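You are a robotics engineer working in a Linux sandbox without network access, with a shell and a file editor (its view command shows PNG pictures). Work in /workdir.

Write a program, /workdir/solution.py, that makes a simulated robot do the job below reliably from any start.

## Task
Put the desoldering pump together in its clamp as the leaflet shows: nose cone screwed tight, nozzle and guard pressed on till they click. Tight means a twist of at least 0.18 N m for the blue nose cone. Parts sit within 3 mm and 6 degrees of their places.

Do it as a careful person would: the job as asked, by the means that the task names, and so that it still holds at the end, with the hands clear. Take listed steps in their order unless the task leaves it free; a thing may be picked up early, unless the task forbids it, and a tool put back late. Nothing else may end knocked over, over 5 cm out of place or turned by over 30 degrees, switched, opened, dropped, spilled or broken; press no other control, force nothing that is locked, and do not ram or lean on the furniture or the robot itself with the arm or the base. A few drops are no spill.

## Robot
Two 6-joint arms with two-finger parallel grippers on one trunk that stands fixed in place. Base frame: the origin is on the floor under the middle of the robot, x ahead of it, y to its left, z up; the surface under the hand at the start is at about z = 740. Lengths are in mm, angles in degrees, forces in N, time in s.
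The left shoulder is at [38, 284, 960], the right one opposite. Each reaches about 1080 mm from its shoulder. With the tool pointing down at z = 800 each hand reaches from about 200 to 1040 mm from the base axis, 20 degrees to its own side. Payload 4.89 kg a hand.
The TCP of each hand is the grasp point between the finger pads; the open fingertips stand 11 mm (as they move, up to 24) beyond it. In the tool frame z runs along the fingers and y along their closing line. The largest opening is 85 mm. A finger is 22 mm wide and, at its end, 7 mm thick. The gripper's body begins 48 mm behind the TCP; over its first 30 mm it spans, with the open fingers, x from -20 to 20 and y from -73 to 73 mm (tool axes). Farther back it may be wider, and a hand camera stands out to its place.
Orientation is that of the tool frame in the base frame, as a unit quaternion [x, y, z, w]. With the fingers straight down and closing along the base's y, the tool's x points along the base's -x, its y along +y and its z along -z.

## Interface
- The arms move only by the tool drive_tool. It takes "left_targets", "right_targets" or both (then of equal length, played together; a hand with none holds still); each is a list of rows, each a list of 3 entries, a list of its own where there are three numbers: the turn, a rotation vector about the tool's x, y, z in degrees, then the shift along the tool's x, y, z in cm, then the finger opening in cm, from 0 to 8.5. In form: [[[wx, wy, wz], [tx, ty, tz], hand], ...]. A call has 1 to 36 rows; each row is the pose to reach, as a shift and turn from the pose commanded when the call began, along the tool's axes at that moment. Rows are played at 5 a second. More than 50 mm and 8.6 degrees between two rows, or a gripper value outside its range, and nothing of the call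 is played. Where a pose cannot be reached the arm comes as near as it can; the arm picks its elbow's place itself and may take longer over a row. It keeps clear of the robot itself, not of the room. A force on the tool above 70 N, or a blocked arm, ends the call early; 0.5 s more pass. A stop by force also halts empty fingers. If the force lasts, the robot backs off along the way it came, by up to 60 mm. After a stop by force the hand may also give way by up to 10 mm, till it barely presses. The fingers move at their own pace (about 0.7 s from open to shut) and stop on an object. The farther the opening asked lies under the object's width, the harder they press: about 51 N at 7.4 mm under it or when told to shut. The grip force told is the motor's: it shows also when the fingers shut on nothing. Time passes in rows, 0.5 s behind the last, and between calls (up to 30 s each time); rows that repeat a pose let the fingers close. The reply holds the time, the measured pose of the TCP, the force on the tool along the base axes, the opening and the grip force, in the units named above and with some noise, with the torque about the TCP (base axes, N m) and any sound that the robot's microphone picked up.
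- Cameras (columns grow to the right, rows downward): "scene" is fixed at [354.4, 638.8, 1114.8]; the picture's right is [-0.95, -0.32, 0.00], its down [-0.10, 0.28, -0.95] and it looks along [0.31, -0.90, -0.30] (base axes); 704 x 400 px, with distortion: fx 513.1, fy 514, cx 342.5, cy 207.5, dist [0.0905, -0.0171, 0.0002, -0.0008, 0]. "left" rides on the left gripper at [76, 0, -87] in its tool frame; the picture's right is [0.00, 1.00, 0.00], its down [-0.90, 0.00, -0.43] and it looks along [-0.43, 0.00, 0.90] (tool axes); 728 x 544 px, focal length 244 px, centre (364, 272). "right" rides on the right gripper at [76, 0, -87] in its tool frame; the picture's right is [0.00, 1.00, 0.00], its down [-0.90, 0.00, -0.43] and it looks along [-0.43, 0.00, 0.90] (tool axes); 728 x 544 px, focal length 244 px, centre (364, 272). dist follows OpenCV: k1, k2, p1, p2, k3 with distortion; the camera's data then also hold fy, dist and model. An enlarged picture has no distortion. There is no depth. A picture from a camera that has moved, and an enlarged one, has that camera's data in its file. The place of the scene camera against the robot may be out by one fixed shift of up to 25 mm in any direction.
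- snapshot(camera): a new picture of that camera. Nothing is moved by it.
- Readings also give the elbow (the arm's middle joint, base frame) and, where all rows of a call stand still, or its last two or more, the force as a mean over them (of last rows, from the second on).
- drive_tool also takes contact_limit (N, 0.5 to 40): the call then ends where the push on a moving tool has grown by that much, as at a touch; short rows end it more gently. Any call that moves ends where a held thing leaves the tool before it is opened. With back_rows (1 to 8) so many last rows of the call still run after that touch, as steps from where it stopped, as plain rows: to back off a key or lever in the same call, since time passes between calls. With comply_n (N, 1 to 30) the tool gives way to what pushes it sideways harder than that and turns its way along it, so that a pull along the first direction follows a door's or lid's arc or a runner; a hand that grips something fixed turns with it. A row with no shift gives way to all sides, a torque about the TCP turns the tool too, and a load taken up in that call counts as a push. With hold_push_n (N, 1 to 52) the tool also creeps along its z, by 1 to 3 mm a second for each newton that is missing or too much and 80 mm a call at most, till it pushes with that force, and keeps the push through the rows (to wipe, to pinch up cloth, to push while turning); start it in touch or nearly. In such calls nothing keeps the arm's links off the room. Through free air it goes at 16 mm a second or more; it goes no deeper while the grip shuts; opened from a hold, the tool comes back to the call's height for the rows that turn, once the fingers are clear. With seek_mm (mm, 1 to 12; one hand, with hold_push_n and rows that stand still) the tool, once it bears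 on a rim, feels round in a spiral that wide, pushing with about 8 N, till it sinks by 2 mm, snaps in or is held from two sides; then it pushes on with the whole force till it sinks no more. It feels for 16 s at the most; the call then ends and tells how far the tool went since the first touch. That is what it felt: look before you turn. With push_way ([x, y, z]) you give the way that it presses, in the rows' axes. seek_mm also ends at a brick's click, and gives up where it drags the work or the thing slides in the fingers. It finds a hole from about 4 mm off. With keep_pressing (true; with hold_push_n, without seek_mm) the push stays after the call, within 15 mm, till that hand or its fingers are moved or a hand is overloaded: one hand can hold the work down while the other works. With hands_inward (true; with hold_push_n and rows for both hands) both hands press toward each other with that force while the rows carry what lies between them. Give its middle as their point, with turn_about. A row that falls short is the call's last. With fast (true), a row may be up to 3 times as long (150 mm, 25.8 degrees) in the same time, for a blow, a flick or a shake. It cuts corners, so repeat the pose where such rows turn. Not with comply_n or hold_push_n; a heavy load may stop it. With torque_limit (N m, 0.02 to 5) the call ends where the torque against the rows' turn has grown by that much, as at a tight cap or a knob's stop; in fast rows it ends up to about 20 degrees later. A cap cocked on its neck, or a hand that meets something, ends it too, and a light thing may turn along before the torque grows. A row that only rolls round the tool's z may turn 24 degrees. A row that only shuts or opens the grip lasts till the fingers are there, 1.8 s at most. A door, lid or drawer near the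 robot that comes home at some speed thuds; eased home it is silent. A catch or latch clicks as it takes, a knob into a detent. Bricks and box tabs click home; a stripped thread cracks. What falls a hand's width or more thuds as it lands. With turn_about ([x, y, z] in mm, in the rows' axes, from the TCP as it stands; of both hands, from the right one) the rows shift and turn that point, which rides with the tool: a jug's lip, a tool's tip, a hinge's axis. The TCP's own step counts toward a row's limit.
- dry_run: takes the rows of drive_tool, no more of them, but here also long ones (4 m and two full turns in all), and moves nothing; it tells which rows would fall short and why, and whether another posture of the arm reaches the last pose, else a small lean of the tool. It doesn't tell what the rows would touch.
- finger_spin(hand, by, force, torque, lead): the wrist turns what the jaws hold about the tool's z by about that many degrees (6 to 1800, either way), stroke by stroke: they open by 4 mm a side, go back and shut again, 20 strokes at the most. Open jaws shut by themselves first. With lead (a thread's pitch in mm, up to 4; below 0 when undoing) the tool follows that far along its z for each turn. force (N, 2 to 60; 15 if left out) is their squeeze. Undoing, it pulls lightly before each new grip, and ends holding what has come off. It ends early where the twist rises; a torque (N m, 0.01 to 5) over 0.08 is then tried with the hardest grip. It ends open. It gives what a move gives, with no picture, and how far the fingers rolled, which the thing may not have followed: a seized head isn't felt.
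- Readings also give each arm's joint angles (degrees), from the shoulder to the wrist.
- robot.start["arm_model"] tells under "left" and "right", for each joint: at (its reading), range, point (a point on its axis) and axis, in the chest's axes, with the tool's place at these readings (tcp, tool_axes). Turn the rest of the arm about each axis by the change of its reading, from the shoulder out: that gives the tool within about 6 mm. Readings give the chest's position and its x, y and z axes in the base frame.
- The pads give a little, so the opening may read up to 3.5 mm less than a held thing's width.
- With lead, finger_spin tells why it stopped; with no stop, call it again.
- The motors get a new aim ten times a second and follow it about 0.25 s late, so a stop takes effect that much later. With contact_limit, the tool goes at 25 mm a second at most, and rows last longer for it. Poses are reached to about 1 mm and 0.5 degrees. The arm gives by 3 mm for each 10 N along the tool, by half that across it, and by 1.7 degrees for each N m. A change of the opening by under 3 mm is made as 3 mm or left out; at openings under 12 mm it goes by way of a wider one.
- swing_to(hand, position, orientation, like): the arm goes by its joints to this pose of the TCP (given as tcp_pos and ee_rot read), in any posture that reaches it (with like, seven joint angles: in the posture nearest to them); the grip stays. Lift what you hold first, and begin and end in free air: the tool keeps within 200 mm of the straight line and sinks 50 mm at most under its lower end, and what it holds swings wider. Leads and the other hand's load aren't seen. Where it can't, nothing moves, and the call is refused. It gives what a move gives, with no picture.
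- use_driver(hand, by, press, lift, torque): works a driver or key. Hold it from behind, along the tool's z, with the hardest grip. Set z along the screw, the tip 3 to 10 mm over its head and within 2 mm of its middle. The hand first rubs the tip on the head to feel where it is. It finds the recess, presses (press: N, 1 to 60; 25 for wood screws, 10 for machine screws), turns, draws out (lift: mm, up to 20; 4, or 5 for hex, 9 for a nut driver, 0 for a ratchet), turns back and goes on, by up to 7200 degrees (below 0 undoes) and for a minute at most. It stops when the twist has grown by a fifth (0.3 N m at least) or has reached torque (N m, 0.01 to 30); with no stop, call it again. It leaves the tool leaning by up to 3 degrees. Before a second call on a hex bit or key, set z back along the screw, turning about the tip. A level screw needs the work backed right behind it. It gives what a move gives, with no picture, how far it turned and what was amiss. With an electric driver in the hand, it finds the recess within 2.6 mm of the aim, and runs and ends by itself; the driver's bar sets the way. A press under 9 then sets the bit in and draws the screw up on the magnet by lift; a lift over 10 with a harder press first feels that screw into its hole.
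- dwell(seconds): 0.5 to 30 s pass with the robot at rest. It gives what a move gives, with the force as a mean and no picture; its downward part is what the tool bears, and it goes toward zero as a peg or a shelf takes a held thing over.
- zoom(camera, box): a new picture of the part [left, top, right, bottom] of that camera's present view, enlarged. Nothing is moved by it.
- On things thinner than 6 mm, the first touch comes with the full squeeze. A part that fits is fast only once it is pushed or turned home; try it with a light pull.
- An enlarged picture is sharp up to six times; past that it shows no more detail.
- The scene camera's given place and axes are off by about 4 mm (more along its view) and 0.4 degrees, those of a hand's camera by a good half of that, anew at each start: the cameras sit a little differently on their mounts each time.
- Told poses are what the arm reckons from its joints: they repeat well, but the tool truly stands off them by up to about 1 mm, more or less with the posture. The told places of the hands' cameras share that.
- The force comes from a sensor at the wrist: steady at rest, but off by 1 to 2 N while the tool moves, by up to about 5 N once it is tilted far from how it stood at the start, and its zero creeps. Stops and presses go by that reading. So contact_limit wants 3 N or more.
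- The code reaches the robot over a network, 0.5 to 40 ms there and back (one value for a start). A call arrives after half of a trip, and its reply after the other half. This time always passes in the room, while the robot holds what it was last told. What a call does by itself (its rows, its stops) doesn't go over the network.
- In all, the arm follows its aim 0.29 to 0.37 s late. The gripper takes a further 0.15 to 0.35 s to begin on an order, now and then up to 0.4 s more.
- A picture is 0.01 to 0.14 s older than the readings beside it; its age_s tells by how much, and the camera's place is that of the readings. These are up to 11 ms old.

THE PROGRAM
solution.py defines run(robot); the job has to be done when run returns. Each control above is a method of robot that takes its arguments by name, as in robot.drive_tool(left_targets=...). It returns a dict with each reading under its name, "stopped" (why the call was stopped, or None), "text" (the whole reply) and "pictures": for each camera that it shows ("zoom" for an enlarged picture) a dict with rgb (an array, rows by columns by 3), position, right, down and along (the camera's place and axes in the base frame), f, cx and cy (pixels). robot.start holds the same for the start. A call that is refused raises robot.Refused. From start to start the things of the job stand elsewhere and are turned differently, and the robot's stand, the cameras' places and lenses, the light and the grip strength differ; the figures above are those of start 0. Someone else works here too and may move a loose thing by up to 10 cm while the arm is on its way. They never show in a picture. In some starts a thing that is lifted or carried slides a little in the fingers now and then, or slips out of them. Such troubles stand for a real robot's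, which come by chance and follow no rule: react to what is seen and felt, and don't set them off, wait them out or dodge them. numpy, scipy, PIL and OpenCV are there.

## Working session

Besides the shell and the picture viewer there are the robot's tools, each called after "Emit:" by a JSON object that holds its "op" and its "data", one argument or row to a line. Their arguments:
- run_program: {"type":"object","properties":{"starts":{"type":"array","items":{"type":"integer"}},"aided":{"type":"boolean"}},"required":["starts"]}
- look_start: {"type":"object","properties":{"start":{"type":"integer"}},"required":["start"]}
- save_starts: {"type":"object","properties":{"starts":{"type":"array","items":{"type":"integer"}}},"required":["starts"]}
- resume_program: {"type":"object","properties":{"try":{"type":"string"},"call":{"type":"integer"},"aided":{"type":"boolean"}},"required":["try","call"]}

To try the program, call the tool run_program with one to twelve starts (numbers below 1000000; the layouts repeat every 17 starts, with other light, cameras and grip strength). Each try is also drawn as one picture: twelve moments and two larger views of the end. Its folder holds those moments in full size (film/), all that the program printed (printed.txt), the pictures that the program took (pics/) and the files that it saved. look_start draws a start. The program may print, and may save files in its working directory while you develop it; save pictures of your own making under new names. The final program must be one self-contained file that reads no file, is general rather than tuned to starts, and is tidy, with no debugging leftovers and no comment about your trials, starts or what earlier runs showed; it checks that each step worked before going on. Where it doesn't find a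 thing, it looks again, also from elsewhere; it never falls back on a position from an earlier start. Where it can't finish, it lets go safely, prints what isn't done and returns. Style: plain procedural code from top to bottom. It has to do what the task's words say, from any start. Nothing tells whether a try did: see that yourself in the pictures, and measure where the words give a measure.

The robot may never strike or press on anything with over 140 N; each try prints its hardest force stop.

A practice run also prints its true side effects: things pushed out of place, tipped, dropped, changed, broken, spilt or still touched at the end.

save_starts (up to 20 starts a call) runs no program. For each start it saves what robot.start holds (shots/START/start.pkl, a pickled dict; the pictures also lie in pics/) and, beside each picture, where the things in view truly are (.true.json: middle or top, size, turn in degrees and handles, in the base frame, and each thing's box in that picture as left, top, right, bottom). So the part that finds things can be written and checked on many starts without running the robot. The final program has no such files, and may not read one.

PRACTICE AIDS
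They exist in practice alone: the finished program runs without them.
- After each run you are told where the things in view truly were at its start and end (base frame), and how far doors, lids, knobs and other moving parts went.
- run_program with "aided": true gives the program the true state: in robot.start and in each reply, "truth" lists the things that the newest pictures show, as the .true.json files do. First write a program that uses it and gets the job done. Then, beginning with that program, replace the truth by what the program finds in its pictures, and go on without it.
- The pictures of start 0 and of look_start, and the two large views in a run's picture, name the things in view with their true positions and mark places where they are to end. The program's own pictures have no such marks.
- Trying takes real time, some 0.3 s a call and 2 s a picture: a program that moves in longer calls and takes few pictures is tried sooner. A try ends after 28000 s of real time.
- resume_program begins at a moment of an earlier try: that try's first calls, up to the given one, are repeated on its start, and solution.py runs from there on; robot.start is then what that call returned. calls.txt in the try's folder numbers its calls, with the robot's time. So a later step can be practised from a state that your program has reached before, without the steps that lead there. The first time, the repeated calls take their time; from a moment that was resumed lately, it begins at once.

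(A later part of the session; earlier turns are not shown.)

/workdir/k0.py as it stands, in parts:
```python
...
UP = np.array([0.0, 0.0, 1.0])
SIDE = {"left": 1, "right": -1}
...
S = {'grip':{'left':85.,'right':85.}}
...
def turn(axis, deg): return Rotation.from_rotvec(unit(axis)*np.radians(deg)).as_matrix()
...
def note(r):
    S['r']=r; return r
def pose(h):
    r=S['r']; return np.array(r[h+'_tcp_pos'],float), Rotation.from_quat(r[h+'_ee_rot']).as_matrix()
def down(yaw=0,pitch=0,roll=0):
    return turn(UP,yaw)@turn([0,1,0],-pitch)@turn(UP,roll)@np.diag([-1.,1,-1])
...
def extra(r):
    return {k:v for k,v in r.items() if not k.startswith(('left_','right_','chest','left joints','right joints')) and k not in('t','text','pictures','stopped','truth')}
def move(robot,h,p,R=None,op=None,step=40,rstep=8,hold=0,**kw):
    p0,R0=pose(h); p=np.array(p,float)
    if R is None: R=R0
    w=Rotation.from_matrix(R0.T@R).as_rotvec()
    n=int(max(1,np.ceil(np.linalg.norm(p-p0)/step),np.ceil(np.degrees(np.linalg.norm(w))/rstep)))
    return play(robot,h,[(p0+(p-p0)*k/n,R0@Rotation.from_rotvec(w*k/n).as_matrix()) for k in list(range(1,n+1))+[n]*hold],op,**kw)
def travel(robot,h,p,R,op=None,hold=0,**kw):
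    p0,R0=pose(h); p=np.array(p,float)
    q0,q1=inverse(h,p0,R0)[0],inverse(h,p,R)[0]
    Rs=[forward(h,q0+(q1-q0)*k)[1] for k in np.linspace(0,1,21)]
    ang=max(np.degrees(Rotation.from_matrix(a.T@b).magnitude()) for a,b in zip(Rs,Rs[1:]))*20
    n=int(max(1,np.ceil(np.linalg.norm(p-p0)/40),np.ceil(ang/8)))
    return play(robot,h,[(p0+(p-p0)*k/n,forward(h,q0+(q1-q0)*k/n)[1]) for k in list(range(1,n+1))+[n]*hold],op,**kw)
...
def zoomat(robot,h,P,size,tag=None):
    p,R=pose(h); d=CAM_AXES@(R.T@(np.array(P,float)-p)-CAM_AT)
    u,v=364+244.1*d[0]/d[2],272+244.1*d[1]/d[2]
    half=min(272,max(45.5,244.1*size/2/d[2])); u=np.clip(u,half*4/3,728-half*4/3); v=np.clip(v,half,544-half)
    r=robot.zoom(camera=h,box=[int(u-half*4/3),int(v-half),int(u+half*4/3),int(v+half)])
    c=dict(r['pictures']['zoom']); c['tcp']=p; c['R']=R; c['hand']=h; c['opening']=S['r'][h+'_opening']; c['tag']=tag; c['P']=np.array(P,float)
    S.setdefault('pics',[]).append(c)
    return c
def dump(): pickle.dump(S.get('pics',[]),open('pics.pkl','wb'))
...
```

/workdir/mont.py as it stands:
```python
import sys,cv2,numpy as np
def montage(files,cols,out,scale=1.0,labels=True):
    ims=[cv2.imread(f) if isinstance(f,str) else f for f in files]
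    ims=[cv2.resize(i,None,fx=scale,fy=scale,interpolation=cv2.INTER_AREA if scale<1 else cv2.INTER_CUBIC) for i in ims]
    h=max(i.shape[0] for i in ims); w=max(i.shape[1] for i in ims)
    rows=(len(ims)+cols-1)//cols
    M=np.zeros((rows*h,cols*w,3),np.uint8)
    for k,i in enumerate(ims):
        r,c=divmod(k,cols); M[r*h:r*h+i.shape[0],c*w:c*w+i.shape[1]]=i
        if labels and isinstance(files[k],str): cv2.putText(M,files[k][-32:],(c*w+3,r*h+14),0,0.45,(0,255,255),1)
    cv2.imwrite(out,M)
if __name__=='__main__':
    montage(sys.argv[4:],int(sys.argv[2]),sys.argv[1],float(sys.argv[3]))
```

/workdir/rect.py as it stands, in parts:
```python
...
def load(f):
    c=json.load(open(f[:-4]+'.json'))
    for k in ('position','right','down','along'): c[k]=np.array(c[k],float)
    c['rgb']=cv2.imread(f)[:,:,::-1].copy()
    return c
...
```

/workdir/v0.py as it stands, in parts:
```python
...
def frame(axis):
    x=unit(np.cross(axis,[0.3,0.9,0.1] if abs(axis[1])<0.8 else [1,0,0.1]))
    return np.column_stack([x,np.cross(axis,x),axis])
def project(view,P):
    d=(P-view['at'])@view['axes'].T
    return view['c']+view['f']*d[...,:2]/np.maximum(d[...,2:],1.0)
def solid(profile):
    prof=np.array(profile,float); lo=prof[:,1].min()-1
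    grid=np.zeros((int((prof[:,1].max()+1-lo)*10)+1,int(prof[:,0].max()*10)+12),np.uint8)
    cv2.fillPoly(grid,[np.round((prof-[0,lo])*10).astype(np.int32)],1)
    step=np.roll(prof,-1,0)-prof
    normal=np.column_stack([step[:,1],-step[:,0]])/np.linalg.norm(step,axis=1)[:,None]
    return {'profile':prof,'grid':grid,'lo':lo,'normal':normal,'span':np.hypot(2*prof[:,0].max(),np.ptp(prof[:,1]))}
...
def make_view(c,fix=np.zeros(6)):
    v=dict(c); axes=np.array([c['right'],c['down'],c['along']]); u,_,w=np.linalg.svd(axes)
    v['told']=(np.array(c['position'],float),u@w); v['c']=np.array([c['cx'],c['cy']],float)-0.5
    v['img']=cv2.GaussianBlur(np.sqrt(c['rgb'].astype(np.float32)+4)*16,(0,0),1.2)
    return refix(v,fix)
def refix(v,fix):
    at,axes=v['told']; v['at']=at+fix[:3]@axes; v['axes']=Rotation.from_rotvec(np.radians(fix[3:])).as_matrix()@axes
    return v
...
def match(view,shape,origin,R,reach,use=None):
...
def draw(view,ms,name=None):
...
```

Emit:
{"op": "run_program", "data": {
  "starts": [4,25,26,29],
  "aided": true
}}

```text
start 4: the program ran to its end; ended at 140 s after 100 calls; force stops 0; side effects: none; picture: runs/007_start4/film.png
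truly, at the start (base frame, mm): clamped pump barrel middle [633.0, -99.0, 813.0], turned -97.0 degrees; long steel spring middle [745.0, 129.0, 796.0], turned -94.0 degrees; orange piston middle [740.0, 59.0, 775.0], turned -94.0 degrees; black piston seal middle [683.0, 133.0, 762.0], turned -94.0 degrees; red fibre gasket middle [678.0, 64.0, 760.0], turned -94.0 degrees; blue nose cone middle [672.0, -312.0, 772.0], turned 81.0 degrees; white nozzle middle [638.0, -247.0, 769.0], turned -104.0 degrees; yellow nozzle guard middle [621.0, -315.0, 763.0], turned -104.0 degrees; nozzle rest middle [660.0, -288.0, 751.0], turned -104.0 degrees; piston rest middle [713.0, 96.0, 755.0], turned -94.0 degrees
truly, at the end (base frame, mm): clamped pump barrel middle [633.0, -99.0, 813.0], turned -97.0 degrees; long steel spring middle [745.0, 129.0, 796.0], turned -94.0 degrees; orange piston middle [740.0, 59.0, 775.0], turned -94.0 degrees; black piston seal middle [683.0, 133.0, 762.0], turned -94.0 degrees; red fibre gasket middle [678.0, 64.0, 760.0], turned -94.0 degrees; blue nose cone middle [672.0, -312.0, 772.0], turned 81.0 degrees; white nozzle middle [638.0, -247.0, 769.0], turned -104.0 degrees; yellow nozzle guard middle [621.0, -315.0, 763.0], turned -104.0 degrees; nozzle rest middle [660.0, -288.0, 751.0], turned -104.0 degrees; piston rest middle [713.0, 96.0, 755.0], turned -94.0 degrees
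   1.5 left [ 700.  170. 1060.] -> [700.4, 169.9, 1059.9] F [-0.1, -0.4, -0.3] T [0.03, -0.06, -0.02] op 85.1 0.1 None {}
  76.9 left [ 599.5  126.  1101. ] -> [599.9, 125.9, 1100.7] F [-0.3, -0.4, -0.3] T [0.06, -0.07, -0.02] op 85.1 0.0 None {}
  79.0 right [ 700. -170. 1060.] -> [699.7, -170.1, 1060.0] F [-0.6, 0.5, 0.0] T [-0.08, -0.1, -0.01] op 85.1 0.0 None {}
 140.4 right [ 546.6 -317.5 1062.4] -> [546.5, -318.1, 1062.6] F [0.0, 0.0, -0.2] T [0.01, -0.01, -0.02] op 85.1 0.1 None {}

start 25: the program ran to its end; ended at 143 s after 100 calls; force stops 0; side effects: none; picture: runs/007_start25/film.png
truly, at the start (base frame, mm): clamped pump barrel middle [676.0, -88.0, 813.0], turned -95.0 degrees; long steel spring middle [746.0, 153.0, 796.0], turned -86.0 degrees; orange piston middle [722.0, 147.0, 762.0], turned 28.0 degrees; black piston seal middle [684.0, 148.0, 762.0], turned -86.0 degrees; red fibre gasket middle [689.0, 78.0, 760.0], turned -86.0 degrees; blue nose cone middle [718.0, -283.0, 772.0], turned -32.0 degrees; white nozzle middle [694.0, -240.0, 769.0], turned -133.0 degrees; yellow nozzle guard middle [646.0, -290.0, 763.0], turned -133.0 degrees; piston rest middle [719.0, 115.0, 755.0], turned -86.0 degrees; nozzle rest middle [693.0, -287.0, 751.0], turned -133.0 degrees
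truly, at the end (base frame, mm): clamped pump barrel middle [676.0, -88.0, 813.0], turned -95.0 degrees; long steel spring middle [746.0, 153.0, 796.0], turned -86.0 degrees; orange piston middle [722.0, 147.0, 762.0], turned 28.0 degrees; black piston seal middle [684.0, 148.0, 762.0], turned -86.0 degrees; red fibre gasket middle [689.0, 78.0, 760.0], turned -86.0 degrees; blue nose cone middle [718.0, -283.0, 772.0], turned -32.0 degrees; white nozzle middle [694.0, -240.0, 769.0], turned -133.0 degrees; yellow nozzle guard middle [646.0, -290.0, 763.0], turned -133.0 degrees; piston rest middle [719.0, 115.0, 755.0], turned -86.0 degrees; nozzle rest middle [693.0, -287.0, 751.0], turned -133.0 degrees
   1.7 left [ 700.  170. 1060.] -> [699.9, 170.6, 1059.7] F [-0.1, 0.0, 0.3] T [-0.01, -0.02, 0.0] op 85.3 0.1 None {}
  78.3 left [ 542.7  142.9 1053.7] -> [543.2, 142.8, 1053.9] F [-0.3, 0.2, 0.4] T [-0.02, -0.03, -0.01] op 85.3 0.1 None {}
  80.4 right [ 700. -170. 1060.] -> [699.8, -169.9, 1059.7] F [0.1, 0.3, 0.0] T [-0.04, 0.01, 0.0] op 85.3 0.1 None {}
 142.9 right [ 504.2 -244.7 1067.4] -> [503.7, -245.2, 1066.9] F [0.2, 0.0, 0.0] T [0.02, 0.05, -0.01] op 85.3 0.0 None {}

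start 26: the program ran to its end; ended at 141 s after 100 calls; force stops 0; side effects: none; picture: runs/007_start26/film.png
truly, at the start (base frame, mm): clamped pump barrel middle [626.0, 98.0, 813.0], turned -147.0 degrees; long steel spring middle [649.0, 333.0, 796.0], turned -84.0 degrees; orange piston middle [694.0, 187.0, 752.0], turned -160.0 degrees; black piston seal middle [587.0, 326.0, 762.0], turned -84.0 degrees; red fibre gasket middle [595.0, 256.0, 760.0], turned -84.0 degrees; blue nose cone middle [679.0, -108.0, 772.0], turned 110.0 degrees; white nozzle middle [667.0, -57.0, 756.0], turned 13.0 degrees; yellow nozzle guard middle [672.0, -19.0, 759.0], turned -164.0 degrees; blue work t-shirt middle [722.0, 535.0, 783.0], its own corners (two of the hem, then the upper outer ends) [[847.0, 482.0, 742.0], [728.0, 538.0, 741.0], [737.0, 669.0, 741.0], [744.0, 425.0, 741.0]], the middle of its top edge [602.0, 554.0, 743.0], 14% lying open; nozzle rest middle [679.0, -62.0, 751.0], turned -83.0 degrees; piston rest middle [623.0, 295.0, 755.0], turned -84.0 degrees
truly, at the end (base frame, mm): clamped pump barrel middle [533.0, 88.0, 813.0], turned -150.0 degrees; long steel spring middle [649.0, 333.0, 796.0], turned -84.0 degrees; orange piston middle [694.0, 187.0, 752.0], turned -160.0 degrees; black piston seal middle [587.0, 326.0, 762.0], turned -84.0 degrees; red fibre gasket middle [595.0, 256.0, 760.0], turned -84.0 degrees; blue nose cone middle [679.0, -108.0, 772.0], turned 110.0 degrees; white nozzle middle [667.0, -57.0, 756.0], turned 13.0 degrees; yellow nozzle guard middle [672.0, -19.0, 759.0], turned -164.0 degrees; blue work t-shirt middle [722.0, 535.0, 783.0], its own corners (two of the hem, then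 the upper outer ends) [[847.0, 482.0, 742.0], [728.0, 538.0, 741.0], [737.0, 669.0, 741.0], [744.0, 425.0, 741.0]], the middle of its top edge [602.0, 554.0, 743.0], 14% lying open; nozzle rest middle [679.0, -62.0, 751.0], turned -83.0 degrees; piston rest middle [623.0, 295.0, 755.0], turned -84.0 degrees
   2.5 left [ 700.  170. 1060.] -> [700.4, 169.5, 1059.5] F [0.1, 0.4, 0.0] T [-0.06, 0.03, 0.0] op 85.3 0.0 None {}
  76.6 left [ 597.2  463.1 1093.4] -> [596.2, 462.8, 1093.5] F [0.2, 0.0, 0.2] T [0.0, 0.04, 0.02] op 85.3 0.0 None {}
  78.4 right [ 700. -170. 1060.] -> [700.0, -170.2, 1060.3] F [-0.4, 0.2, -0.1] T [-0.04, -0.06, 0.01] op 85.3 0.0 None {}
 141.1 right [ 557.2  -60.2 1078.4] -> [556.5, -60.3, 1078.0] F [0.1, -0.2, -0.9] T [0.02, 0.03, -0.01] op 85.3 0.0 None {}

start 29: the program ran to its end; ended at 138 s after 100 calls; force stops 0; side effects: none; picture: runs/007_start29/film.png
truly, at the start (base frame, mm): clamped pump barrel middle [641.0, -72.0, 813.0], turned -155.0 degrees; long steel spring middle [743.0, 152.0, 796.0], turned -101.0 degrees; orange piston middle [730.0, 84.0, 775.0], turned -101.0 degrees; black piston seal middle [682.0, 164.0, 762.0], turned -101.0 degrees; red fibre gasket middle [669.0, 95.0, 760.0], turned -101.0 degrees; blue nose cone middle [656.0, -238.0, 772.0], turned 10.0 degrees; white nozzle middle [612.0, -235.0, 756.0], turned 49.0 degrees; yellow nozzle guard middle [661.0, -287.0, 759.0], turned 124.0 degrees; nozzle rest middle [629.0, -246.0, 751.0], turned -94.0 degrees; piston rest middle [707.0, 124.0, 755.0], turned -101.0 degrees; desoldering pump leaflet middle [910.0, -106.0, 873.0], turned -113.0 degrees
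truly, at the end (base frame, mm): clamped pump barrel middle [641.0, -72.0, 813.0], turned -155.0 degrees; long steel spring middle [743.0, 152.0, 796.0], turned -101.0 degrees; orange piston middle [730.0, 84.0, 775.0], turned -101.0 degrees; black piston seal middle [682.0, 164.0, 762.0], turned -101.0 degrees; red fibre gasket middle [669.0, 95.0, 760.0], turned -101.0 degrees; blue nose cone middle [656.0, -238.0, 772.0], turned 10.0 degrees; white nozzle middle [612.0, -235.0, 756.0], turned 49.0 degrees; yellow nozzle guard middle [661.0, -287.0, 759.0], turned 124.0 degrees; nozzle rest middle [629.0, -246.0, 751.0], turned -94.0 degrees; piston rest middle [707.0, 124.0, 755.0], turned -101.0 degrees; desoldering pump leaflet middle [910.0, -106.0, 873.0], turned -113.0 degrees
   1.9 left [ 700.  170. 1060.] -> [700.3, 170.0, 1060.2] F [0.2, 0.3, 0.0] T [-0.05, 0.04, 0.0] op 85.1 0.1 None {}
  75.5 left [ 522.4  203.3 1068.6] -> [522.3, 203.0, 1069.4] F [0.0, 0.5, 0.1] T [-0.06, 0.02, 0.02] op 85.1 0.1 None {}
  77.3 right [ 700. -170. 1060.] -> [700.1, -170.2, 1059.8] F [0.3, -0.3, -0.4] T [0.05, 0.05, -0.01] op 85.1 0.0 None {}
 137.9 right [ 648.4 -339.1 1058.1] -> [647.7, -339.0, 1057.9] F [0.0, 0.2, -0.6] T [-0.01, 0.02, 0.02] op 85.1 0.2 None {}
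```

```bash
cd /workdir; python3 - <<'E'
exec(open('k0.py').read())
from mont import montage
pics=pickle.load(open('runs/007_start26/pics.pkl','rb'))
ims=[p['rgb'][:,:,::-1] for p in pics]
montage([ims[i] for i in (0,1,2,3,4,5,9,10,26,27,28,29)],4,'v/a.png',0.6)
ims=[]
for s,tags in ((25,['orange']),(26,['orange','white','guard']),(29,['white','guard'])):
    pics=pickle.load(open(f'runs/007_start{s}/pics.pkl','rb'))
    ims+=[p['rgb'][:,90:640,::-1] for p in pics if p['tag'] in tags]
montage(ims,8,'v/b.png',0.44)
E
```

```text
(no output)
```

View /workdir/v/a.png

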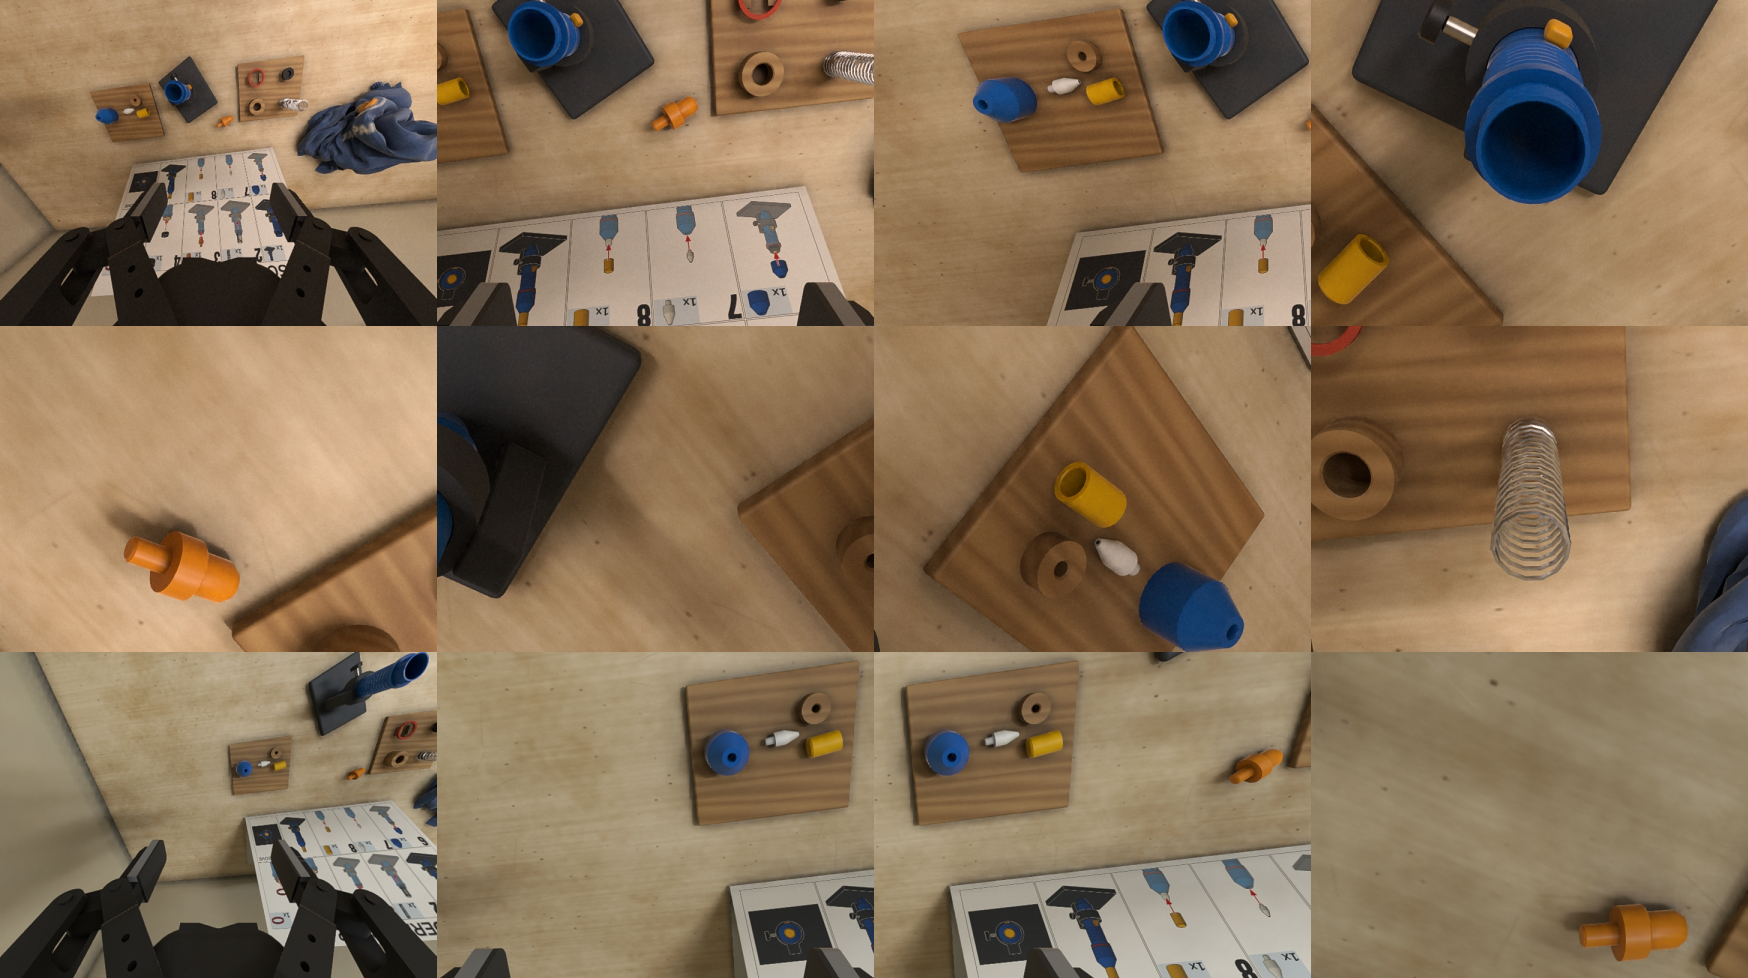

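View /workdir/v/b.png

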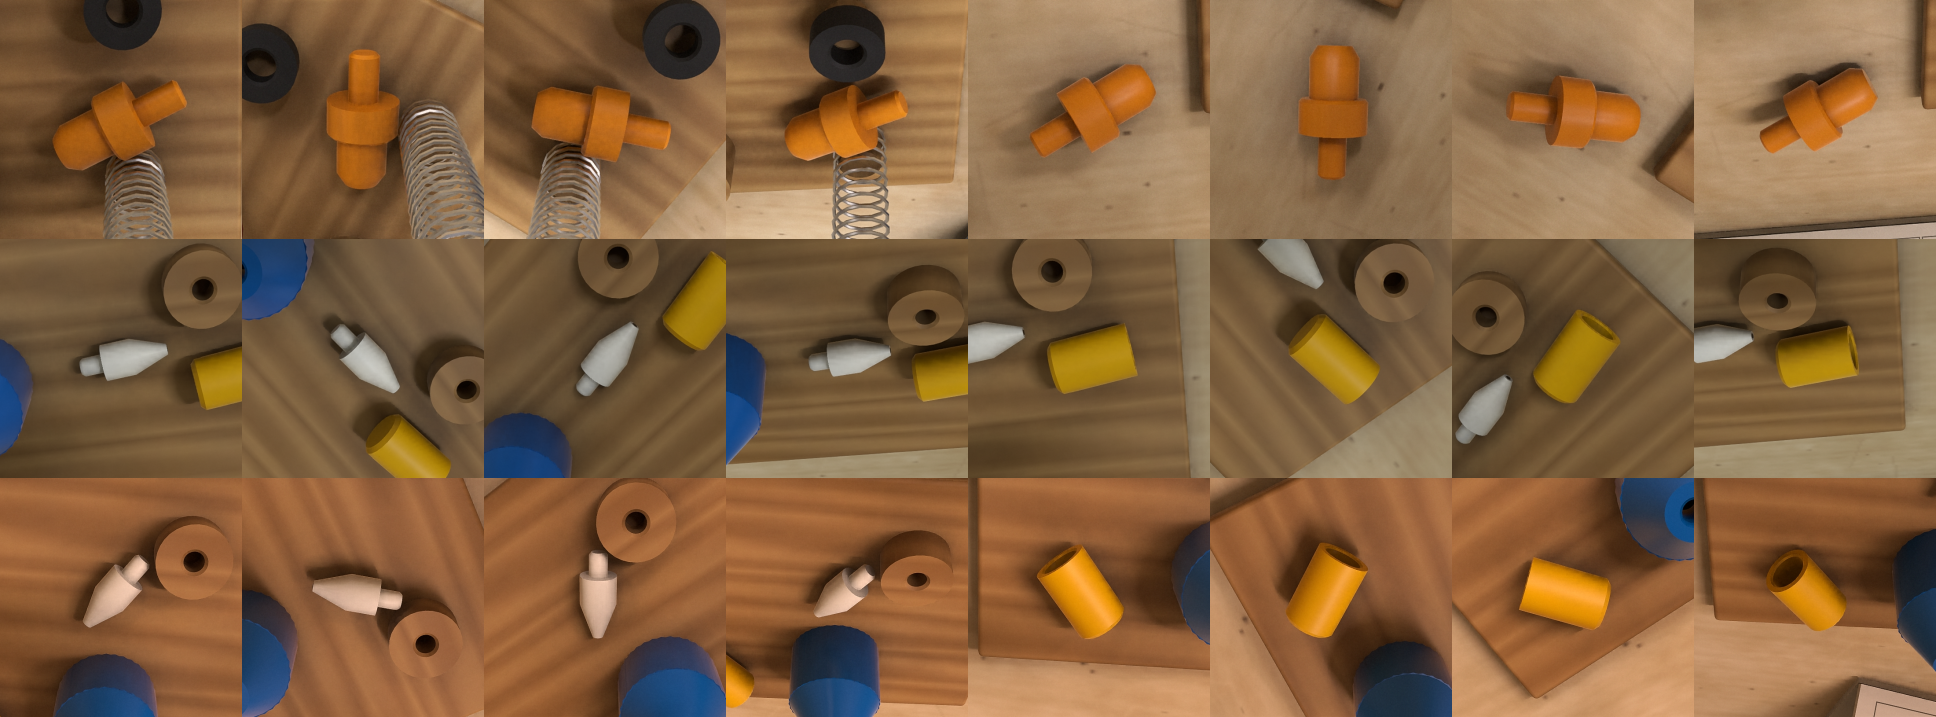

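```bash
cd /workdir; cat >> v0.py <<'E'
SH={'barrel':[(0,-60),(15,-60),(15,-17),(17.95,-17),(17.95,-12),(14.2,-12),(14.2,0),(12.95,0),(12.95,-55),(0,-55)],
'orange':[(0,0),(6,0),(8.5,4),(8.5,19),(12.1,19),(12.1,31),(5,31),(5,45),(4,46),(0,46)],
'seal':[(5.3,0),(12,0),(12,9),(6.2,9),(5.3,8)],
'gasket':[(15,0),(18.4,0),(18.4,4),(15,4)],
'cone':[(0,0),(18.4,0),(18.4,24.5),(8,44),(3.9,44),(3.2,43),(3.2,36),(0,36)],
'white':[(0,0),(2.4,0),(3.2,0.8),(3.2,8),(6.2,8),(6.2,17.5),(1.8,30),(0,30)],
'guard':[(6.5,0),(9,0),(9,25.5),(7.5,27),(0,27),(0,24),(6.5,24)]}
def calibrate(vs,B):
    sh=solid(SH['barrel']); x=np.zeros(9)
    for reach in (3,3,2,2,1.5,1,1,0.6,0.4,0.3,0.25):
        use=lambda P,o,i:np.isin(i,[3,3.5,4,6,7])&(o|((reach<0.5)&(i!=6)))
        ms=[match(refix(v,x[:6]),sh,B+x[6:9],np.eye(3),reach,use) for v in vs]
        res=lambda x:np.concatenate([m['w']*((project(refix(v,x[:6]),B+x[6:9]+m['P'])-m['uv'])*m['n']).sum(1)/m['scale'] for v,m in zip(vs,ms)]+[x[3:6]*0.5])
        x=least_squares(res,x,loss='cauchy',f_scale=reach/3).x
    return x[:6],B+x[6:9]
def fit(vs,sh,o,R,reaches=(2,1.5,1,0.7,0.4,0.3),tilt=True,use=None):
    for reach in reaches:
        ms=[match(v,sh,o,R,reach,(lambda P,ou,i:ou|(reach<0.5)) if use is None else use) for v in vs]
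        def mv(x): return o+x[:3],R@Rotation.from_rotvec([x[3]/20,x[4]/20,0]).as_matrix()
        def res(x):
            a,Q=mv(x); return np.concatenate([m['w']*((project(v,a+m['P']@Q.T)-m['uv'])*m['n']).sum(1)/m['scale'] for v,m in zip(vs,ms)]+[x[3:]*(0.01 if tilt else 100)])
        o,R=mv(least_squares(res,np.zeros(5),loss='cauchy',f_scale=reach/3).x)
    return o,R,ms
E
cat > shp.py <<'E'
exec(open('k0.py').read()); exec(open('v0.py').read())
from mont import montage
import collections
acc=collections.defaultdict(list); ims=[]
for s in (4,25,29):
    pics=pickle.load(open(f'runs/007_start{s}/pics.pkl','rb')); T=pics[0]['truth']
    for h in SIDE:
        vs=[make_view(c) for c in pics if c['hand']==h and c['tag']=='cal']
        fix,B=calibrate(vs,vs[0]['P']); print(s,h,fix,B)
        for n in SH:
            vs=[make_view(c,fix) for c in pics if c['hand']==h and c['tag']==n]
            if not vs: continue
            t=[t for t in T if n in t['name']][0]; sh=solid(SH[n]); L=sh['profile'][:,1].max(); best=None
            for yaw in ([0] if t['tilt']==0 else [0,90,180,270]):
                a=turn(UP,t['yaw']+yaw)@turn([0,1,0],t['tilt'])@UP
                o,R,ms=fit(vs,sh,np.array(t['centre'])-a*L/2,frame(a))
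                q=np.mean(np.concatenate([(m['w']*(abs(m['off'])<0.3))[m['outer']] for m in ms]))
                if best is None or q>best[0]: best=q,o,R,ms,yaw
            q,o,R,ms,yaw=best; print('  ',n,'q %.2f'%q,yaw,o+R[:,2]*L/2,t['centre'],R[:,2])
            acc[n].append((vs,o,R))
for n,lst in acc.items():
    prof=np.array(SH[n],float); K=len(prof)
    for reach in (0.5,0.4,0.3,0.3):
        sh=solid(prof); rows=[]; rhs=[]
        for k,(vs,o,R) in enumerate(lst):
            o,R,ms=fit(vs,sh,o,R,(reach,)); lst[k]=(vs,o,R)
            for v,m in zip(vs,[match(v,sh,o,R,reach) for v in vs]):
                W=o+m['P']@R.T; u0=project(v,W); rad=m['P']*[1,1,0]; rad/=np.linalg.norm(rad,axis=1)[:,None]
                d=lambda D:((project(v,W+D*0.1)-u0)*m['n']).sum(1)/m['scale']*10
                jr,jz=d(rad@R.T),d(R[:,2]); J=np.zeros((len(W),2*K+3*len(lst)))
                for a in range(3): J[:,2*K+3*k+a]=d(np.eye(3)[a])
                for p,i in enumerate(m['idx']):
                    if i==int(i): ws=[(int(i),1)]
                    else:
                        i=int(i); j=(i+1)%K; f=(m['P'][p,2]-prof[i,1])/(prof[j,1]-prof[i,1]); ws=[(i,1-f),(j,f)]
                    for i,w in ws: J[p,2*i]+=w*jr[p]; J[p,2*i+1]+=w*jz[p]
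                w=m['w']/np.sqrt(1+(m['off']/0.12)**2); rows.append(J*w[:,None]); rhs.append(m['off']*w)
        A=np.vstack(rows+[np.eye(2*K+3*len(lst))*0.7]); b=np.concatenate(rhs+[np.zeros(A.shape[1])])
        x=np.linalg.lstsq(A,b,rcond=None)[0]; prof+=x[:2*K].reshape(K,2)
    print(n,[tuple(float(a) for a in np.round(p,2)) for p in prof])
    vs,o,R=lst[-1] if n!='orange' else lst[1]
    ims+=[draw(v,[match(v,solid(prof),o,R,0.3)])[100:450,180:550] for v in (vs[0],vs[3])]
montage(ims,4,'v/a.png',1.2)
E
python3 shp.py
```

```text
4 left [ 1.16 -0.2   2.9  -0.19  0.41 -0.63] [633.84 -98.94 886.99]
   orange q 0.68 0 [740.17  59.4  773.85] [740.0, 59.0, 775.0] [-0.02 -0.02  1.  ]
   seal q 0.83 0 [683.1  133.4  762.43] [683.0, 133.0, 762.0] [ 0.01 -0.01  1.  ]
   gasket q 0.86 0 [678.02  63.83 759.77] [678.0, 64.0, 760.0] [-0. -0.  1.]
4 right [ 4.78  1.65  0.01 -0.18 -0.04 -0.1 ] [633.27 -99.21 887.17]
   cone q 0.81 0 [ 672.09 -311.8   772.16] [672.0, -312.0, 772.0] [0. 0. 1.]
   white q 0.93 0 [ 637.54 -246.75  769.73] [638.0, -247.0, 769.0] [0. 0. 1.]
   guard q 0.89 0 [ 620.98 -314.73  763.53] [621.0, -315.0, 763.0] [-0.  0.  1.]
25 left [ 0.63  0.5   0.5  -0.44 -0.03  0.02] [676.34 -88.01 886.97]
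   orange q 0.73 90 [722.82 147.7  761.75] [722.0, 147.0, 762.0] [-0.48  0.88 -0.  ]
   seal q 0.89 0 [684.53 148.16 762.22] [684.0, 148.0, 762.0] [-0.  0.  1.]
   gasket q 0.94 0 [689.85  78.62 759.89] [689.0, 78.0, 760.0] [-0.01  0.    1.  ]
25 right [-1.22  0.55 -6.99  0.54 -0.13 -0.02] [675.75 -89.05 886.55]
   cone q 0.81 0 [ 718.04 -284.11  772.9 ] [718.0, -283.0, 772.0] [-0.01 -0.    1.  ]
   white q 0.95 0 [ 693.71 -240.19  769.66] [694.0, -240.0, 769.0] [-0.01  0.    1.  ]
   guard q 0.89 0 [ 645.47 -291.02  763.94] [646.0, -290.0, 763.0] [-0.01 -0.    1.  ]
29 left [-1.81 -1.39  1.62  0.09 -0.33  0.39] [640.81 -71.8  887.08]
   orange q 0.71 0 [729.55  83.25 774.1 ] [730.0, 84.0, 775.0] [-0.01  0.01  1.  ]
   seal q 0.91 0 [681.29 163.57 762.59] [682.0, 164.0, 762.0] [0.   0.01 1.  ]
   gasket q 0.91 0 [668.22  94.84 760.46] [669.0, 95.0, 760.0] [-0.01  0.01  1.  ]
29 right [ 1.41  2.28  5.05 -0.13 -0.44  0.54] [640.78 -71.82 886.91]
   cone q 0.79 0 [ 655.66 -238.49  772.1 ] [656.0, -238.0, 772.0] [-0. -0.  1.]
   white q 0.99 270 [ 611.54 -234.98  756.15] [612.0, -235.0, 756.0] [ 0.77 -0.64  0.01]
   guard q 0.95 270 [ 660.54 -287.5   758.88] [661.0, -287.0, 759.0] [0.83 0.56 0.  ]
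orange [(0.0, 0.0), (5.91, 0.05), (8.62, 4.18), (8.77, 19.24), (12.08, 19.07), (12.1, 30.58), (5.05, 30.7), (4.97, 45.12), (4.0, 46.16), (-0.0, 46.44)]
seal [(5.28, 0.51), (12.0, 0.03), (11.94, 8.94), (6.22, 9.01), (5.22, 7.87)]
gasket [(14.81, 0.3), (18.4, -0.06), (18.45, 3.95), (14.99, 3.94)]
cone [(0.0, 0.0), (18.36, -0.05), (18.42, 24.79), (7.97, 43.8), (3.99, 43.86), (3.17, 42.89), (3.31, 36.01), (-0.0, 36.0)]
white [(0.0, 0.0), (2.26, -0.06), (3.1, 0.86), (3.14, 7.86), (6.19, 7.92), (6.23, 17.8), (1.83, 29.87), (-0.0, 29.97)]
guard [(6.92, 0.03), (8.96, 0.05), (8.93, 25.47), (7.43, 27.0), (-0.0, 27.0), (-0.0, 24.0), (6.5, 24.0)]
```

View /workdir/v/a.png

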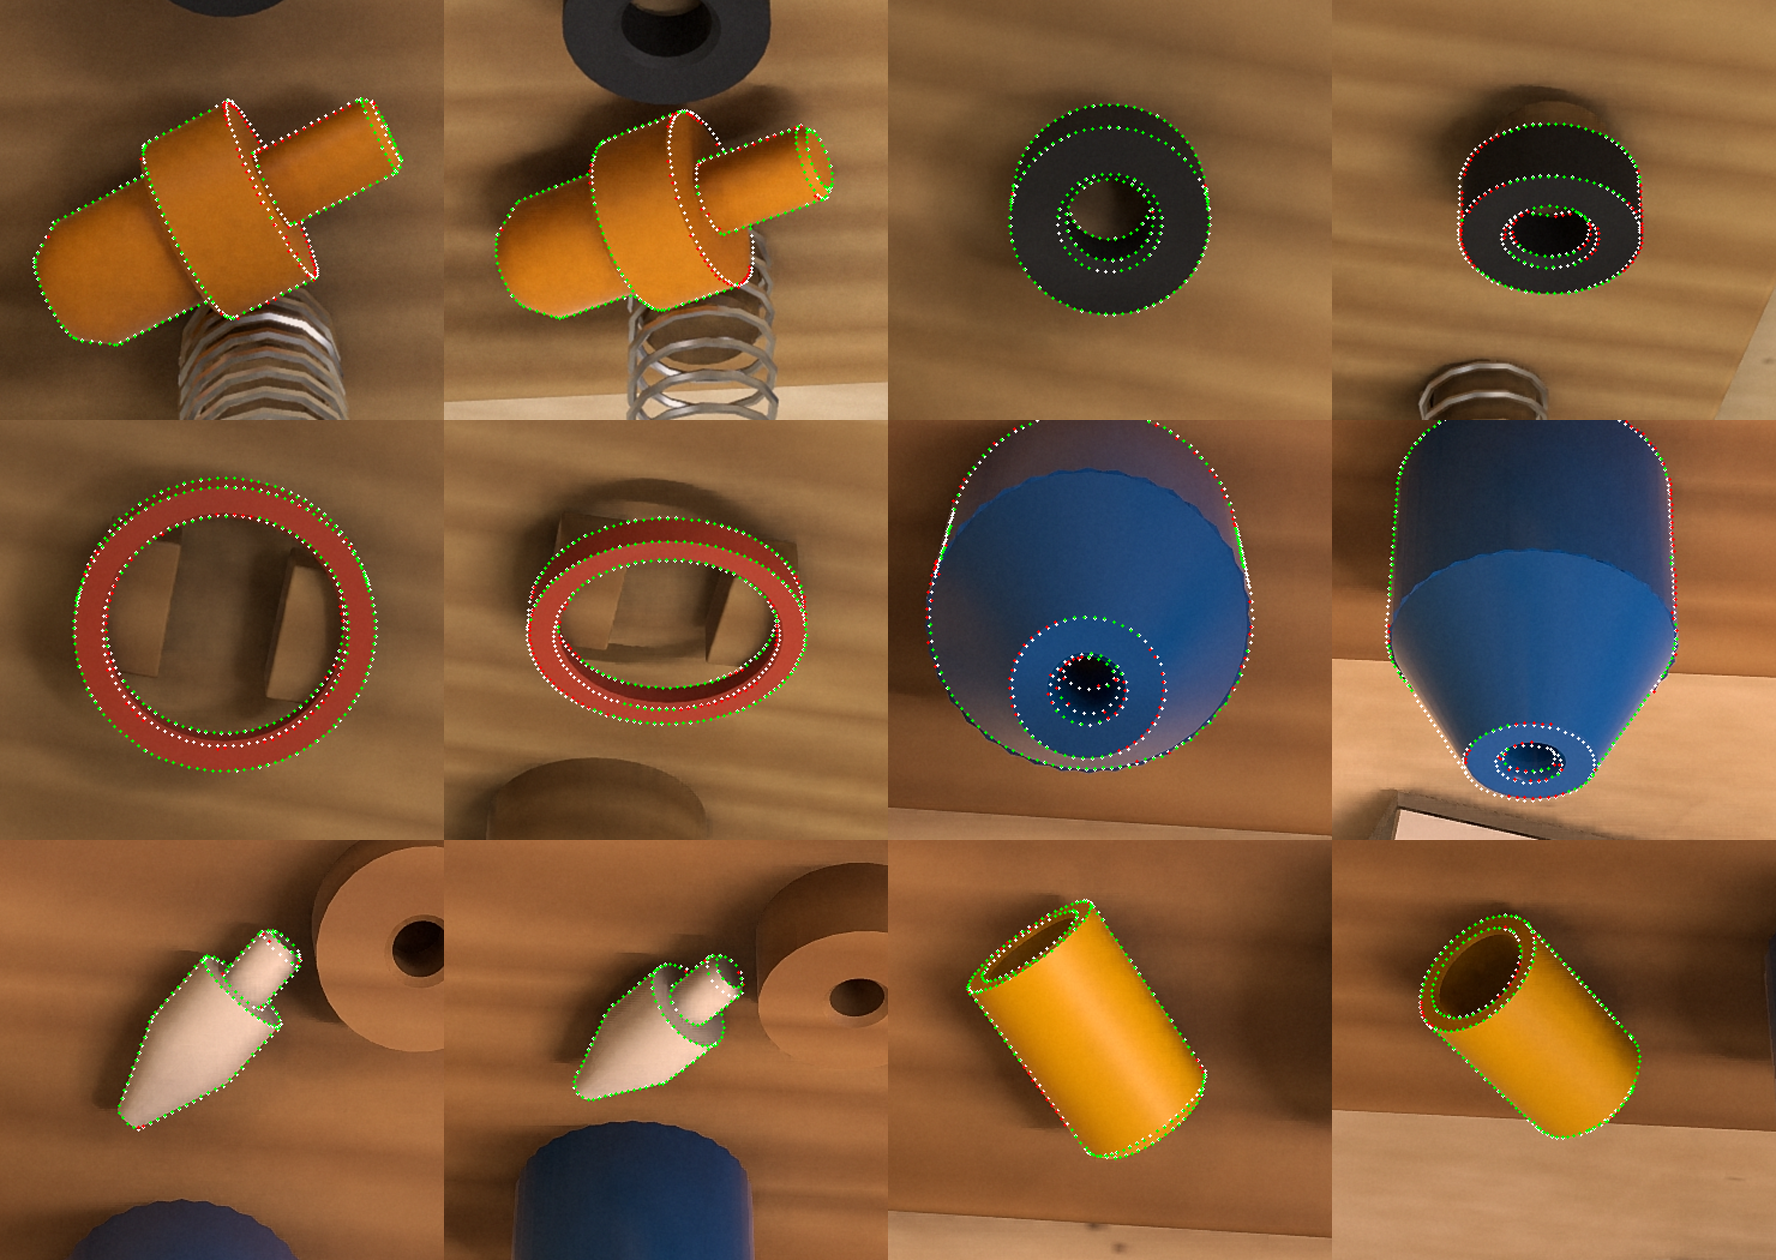

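```bash
cd /workdir; cat k0.py > solution.py; cat >> solution.py <<'E'
def run(robot):
    note(robot.start)
    B=np.array([633.5,-99.1,887.])
    def watch(w,z=10):
        c=zoomat(robot,w,B+[0,0,z],70,'watch')
    def park(w):
        R=down(-70*SIDE[w],65); travel(robot,w,B+[0,0,30]-150*R[:,2],R,hold=1)
    def fetch(h,xy,tipz,width,under,R,up=1000):
        travel(robot,h,[*xy,up],R,op=width+22,verbose=False)
        move(robot,h,[*xy,tipz+24+20],R,verbose=False); move(robot,h,[*xy,tipz+24],R,step=10,contact_limit=8)
        p=pose(h)[0]
        robot_r=note(robot.drive_tool(**{h+'_targets':[[[0,0,0],[0,0,0],(width-under)/10]]*3})); S['grip'][h]=width-under
        print('grip',robot_r[h+'_opening'],robot_r[h+'_gripper_force'],robot_r[h+'_ft_force'],robot_r[h+'_tcp_pos'])
        move(robot,h,[*xy,tipz+24+30],R,step=10); move(robot,h,[*xy,up],R,verbose=False)
        travel(robot,h,[*B[:2],up],R)
    def release(h,op):
        r=note(robot.drive_tool(**{h+'_targets':[[[0,0,0],[0,0,0],op/10]]*3})); S['grip'][h]=op; print('open',r[h+'_opening'],extra(r))
        move(robot,h,pose(h)[0]+[0,0,40],verbose=False)
    park('right'); h='left'; R=down(0)
    fetch(h,(745.0,129.0),830,21.5,3,R,up=1010)
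    zoomat(robot,h,pose(h)[0]-[0,0,60],100,'hand')
    move(robot,h,[*B[:2],887+24+80+3],R); watch('right')
    move(robot,h,[*B[:2],887+24+2],R,step=10,contact_limit=5); watch('right')
    release(h,40); watch('right'); zoomat(robot,h,B,50,'hand')
    fetch(h,(740.1,59.3),785,10,4,R,up=980)
    move(robot,h,[*B[:2],887+24+33+3],R); watch('right'); zoomat(robot,h,B+[0,0,15],60,'hand')
    move(robot,h,[*B[:2],887+24+1],R,step=4,contact_limit=5); watch('right')
    release(h,30); watch('right'); zoomat(robot,h,B,50,'hand')
    fetch(h,(683.1,133.3),759.5,24,3,R,up=980)
    move(robot,h,[*B[:2],887+24+25],R); watch('right'); zoomat(robot,h,B+[0,0,15],60,'hand')
    move(robot,h,[*B[:2],887+24+2],R,step=3,contact_limit=5); watch('right')
    release(h,45); watch('right'); zoomat(robot,h,B,50,'hand')
    fetch(h,(678.0,63.9),755,37,3,R,up=980)
    move(robot,h,[*B[:2],887+23+25],R); watch('right'); zoomat(robot,h,B+[0,0,15],60,'hand')
    move(robot,h,[*B[:2],875+23-3],R,step=3,contact_limit=5); watch('right')
    release(h,55); watch('right'); zoomat(robot,h,B,50,'hand')
    travel(robot,h,[600,150,1000],R); travel(robot,'right',[600,-300,1000],R)
    park('left'); h='right'
    fetch(h,(672.0,-311.9),757,37,5,R,up=980)
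    move(robot,h,[*B[:2],887+23+7+20],R); watch('left'); zoomat(robot,h,B+[0,0,15],60,'hand')
    move(robot,h,[*B[:2],879+23+7],R,step=2,contact_limit=15); watch('left')
    dump()
E
```

```text
(no output)
```

Emit:
{"op": "run_program", "data": {
  "starts": [4],
  "aided": true
}}

```text
start 4: the program ran to its end; ended at 100 s after 80 calls; force stops 0; side effects: dp nose is still touched; picture: runs/008_start4/film.png
truly, at the start (base frame, mm): clamped pump barrel middle [633.0, -99.0, 813.0], turned -97.0 degrees; long steel spring middle [745.0, 129.0, 796.0], turned -94.0 degrees; orange piston middle [740.0, 59.0, 775.0], turned -94.0 degrees; black piston seal middle [683.0, 133.0, 762.0], turned -94.0 degrees; red fibre gasket middle [678.0, 64.0, 760.0], turned -94.0 degrees; blue nose cone middle [672.0, -312.0, 772.0], turned 81.0 degrees; white nozzle middle [638.0, -247.0, 769.0], turned -104.0 degrees; yellow nozzle guard middle [621.0, -315.0, 763.0], turned -104.0 degrees; nozzle rest middle [660.0, -288.0, 751.0], turned -104.0 degrees; piston rest middle [713.0, 96.0, 755.0], turned -94.0 degrees
truly, at the end (base frame, mm): clamped pump barrel middle [633.0, -99.0, 813.0], turned -97.0 degrees; long steel spring middle [633.0, -100.0, 827.0], turned -100.0 degrees; orange piston middle [633.0, -100.0, 878.0], turned -98.0 degrees; black piston seal middle [635.0, -100.0, 903.0], turned -102.0 degrees; red fibre gasket middle [633.0, -99.0, 877.0], turned -94.0 degrees; blue nose cone middle [633.0, -99.0, 907.0], turned 79.0 degrees; white nozzle middle [638.0, -247.0, 769.0], turned -104.0 degrees; yellow nozzle guard middle [621.0, -315.0, 763.0], turned -104.0 degrees; nozzle rest middle [660.0, -288.0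, 751.0], turned -104.0 degrees; piston rest middle [713.0, 96.0, 755.0], turned -94.0 degrees; desoldering pump leaflet middle [942.0, -114.0, 873.0], turned -100.0 degrees; blue work t-shirt middle [875.0, 288.0, 783.0], its own corners (two of the hem, then the upper outer ends) [[979.0, 201.0, 742.0], [882.0, 289.0, 741.0], [929.0, 412.0, 741.0], [864.0, 177.0, 741.0]], the middle of its top edge [766.0, 342.0, 743.0], 14% lying open
0.0, 0.0] op 22.6 6.9 None {}
  54.2 left [633.5 -99.1 913. ] -> [634.5, -98.7, 922.1] F [-0.1, -0.3, -0.6] T [0.04, -0.03, -0.01] op 23.3 8.3 stopped in row 8 (left hand): the force on the tool changed by as much as was asked; the commanded pose now lies on the row's line, as far along as the tool got {'stopped in row 8 (left hand)': "the force on the tool changed by as much as was asked; the commanded pose now lies on the row's line, as far along as the tool got"}
open 44.8 {}
  61.5 left [678.   63.9 779. ] -> [678.7, 63.9, 779.3] F [-0.1, -0.7, 0.6] T [0.09, -0.05, 0.0] op 58.8 0.1 None {}
grip 36.6 18.8 [-0.5, -0.4, 0.4] [678.7, 64.0, 779.3]
  64.5 left [678.   63.9 809. ] -> [678.2, 63.3, 809.1] F [0.1, -0.3, -0.3] T [0.04, 0.0, -0.02] op 36.6 19.2 None {}
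  67.8 left [633.5 -99.1 980. ] -> [632.3, -98.7, 980.2] F [-0.2, -0.2, -0.2] T [0.02, -0.02, 0.0] op 36.6 18.3 None {}
  68.8 left [633.5 -99.1 935. ] -> [633.7, -98.9, 934.8] F [-0.5, -0.2, 0.1] T [0.01, -0.09, -0.01] op 36.6 19.0 None {}
  72.3 left [633.5 -99.1 895. ] -> [633.7, -98.9, 896.2] F [-0.6, -0.3, 2.7] T [0.03, -0.05, 0.0] op 36.6 18.6 None {}
open 54.8 {}
  76.9 left [ 600.  150. 1000.] -> [600.5, 150.1, 1000.6] F [-0.5, -0.6, 0.0] T [0.09, -0.1, -0.01] op 54.8 0.0 None {}
  80.3 right [ 600. -300. 1000.] -> [600.4, -300.2, 1000.4] F [-0.4, 0.4, 0.1] T [-0.05, -0.08, -0.02] op 85.1 0.0 None {}
  83.8 left [587.    28.65 980.39] -> [586.6, 28.8, 981.4] F [0.8, 0.0, -0.3] T [-0.1, -0.02, -0.16] op 54.8 0.0 None {}
  87.8 right [ 672.  -311.9  781. ] -> [672.0, -311.8, 781.5] F [-0.6, 0.1, 1.0] T [-0.02, -0.09, 0.02] op 59.2 0.0 None {}
grip 36.3 19.8 [-0.4, 0.2, 0.8] [672.1, -311.8, 781.5]
  91.3 right [ 672.  -311.9  811. ] -> [672.7, -312.2, 810.7] F [0.0, 0.3, -0.4] T [-0.05, -0.03, -0.02] op 36.3 19.5 None {}
  94.8 right [633.5 -99.1 980. ] -> [633.1, -98.9, 980.4] F [-0.2, -0.3, 0.0] T [0.04, -0.06, 0.01] op 36.3 19.4 None {}
  95.8 right [633.5 -99.1 937. ] -> [633.5, -98.9, 936.5] F [-0.3, 0.0, 0.0] T [0.01, -0.04, 0.0] op 36.3 18.9 None {}
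  99.5 right [633.5 -99.1 909. ] -> [633.5, -99.0, 916.7] F [-0.5, 0.2, 1.7] T [-0.08, -0.03, 0.01] op 36.3 19.5 stopped in row 14 (right hand): the force on the tool changed by as much as was asked; the commanded pose now lies on the row's line, as far along as the tool got {'stopped in row 14 (right hand)': "the force on the tool changed by as much as was asked; the commanded pose now lies on the row's line, as far along as the tool got"}
```

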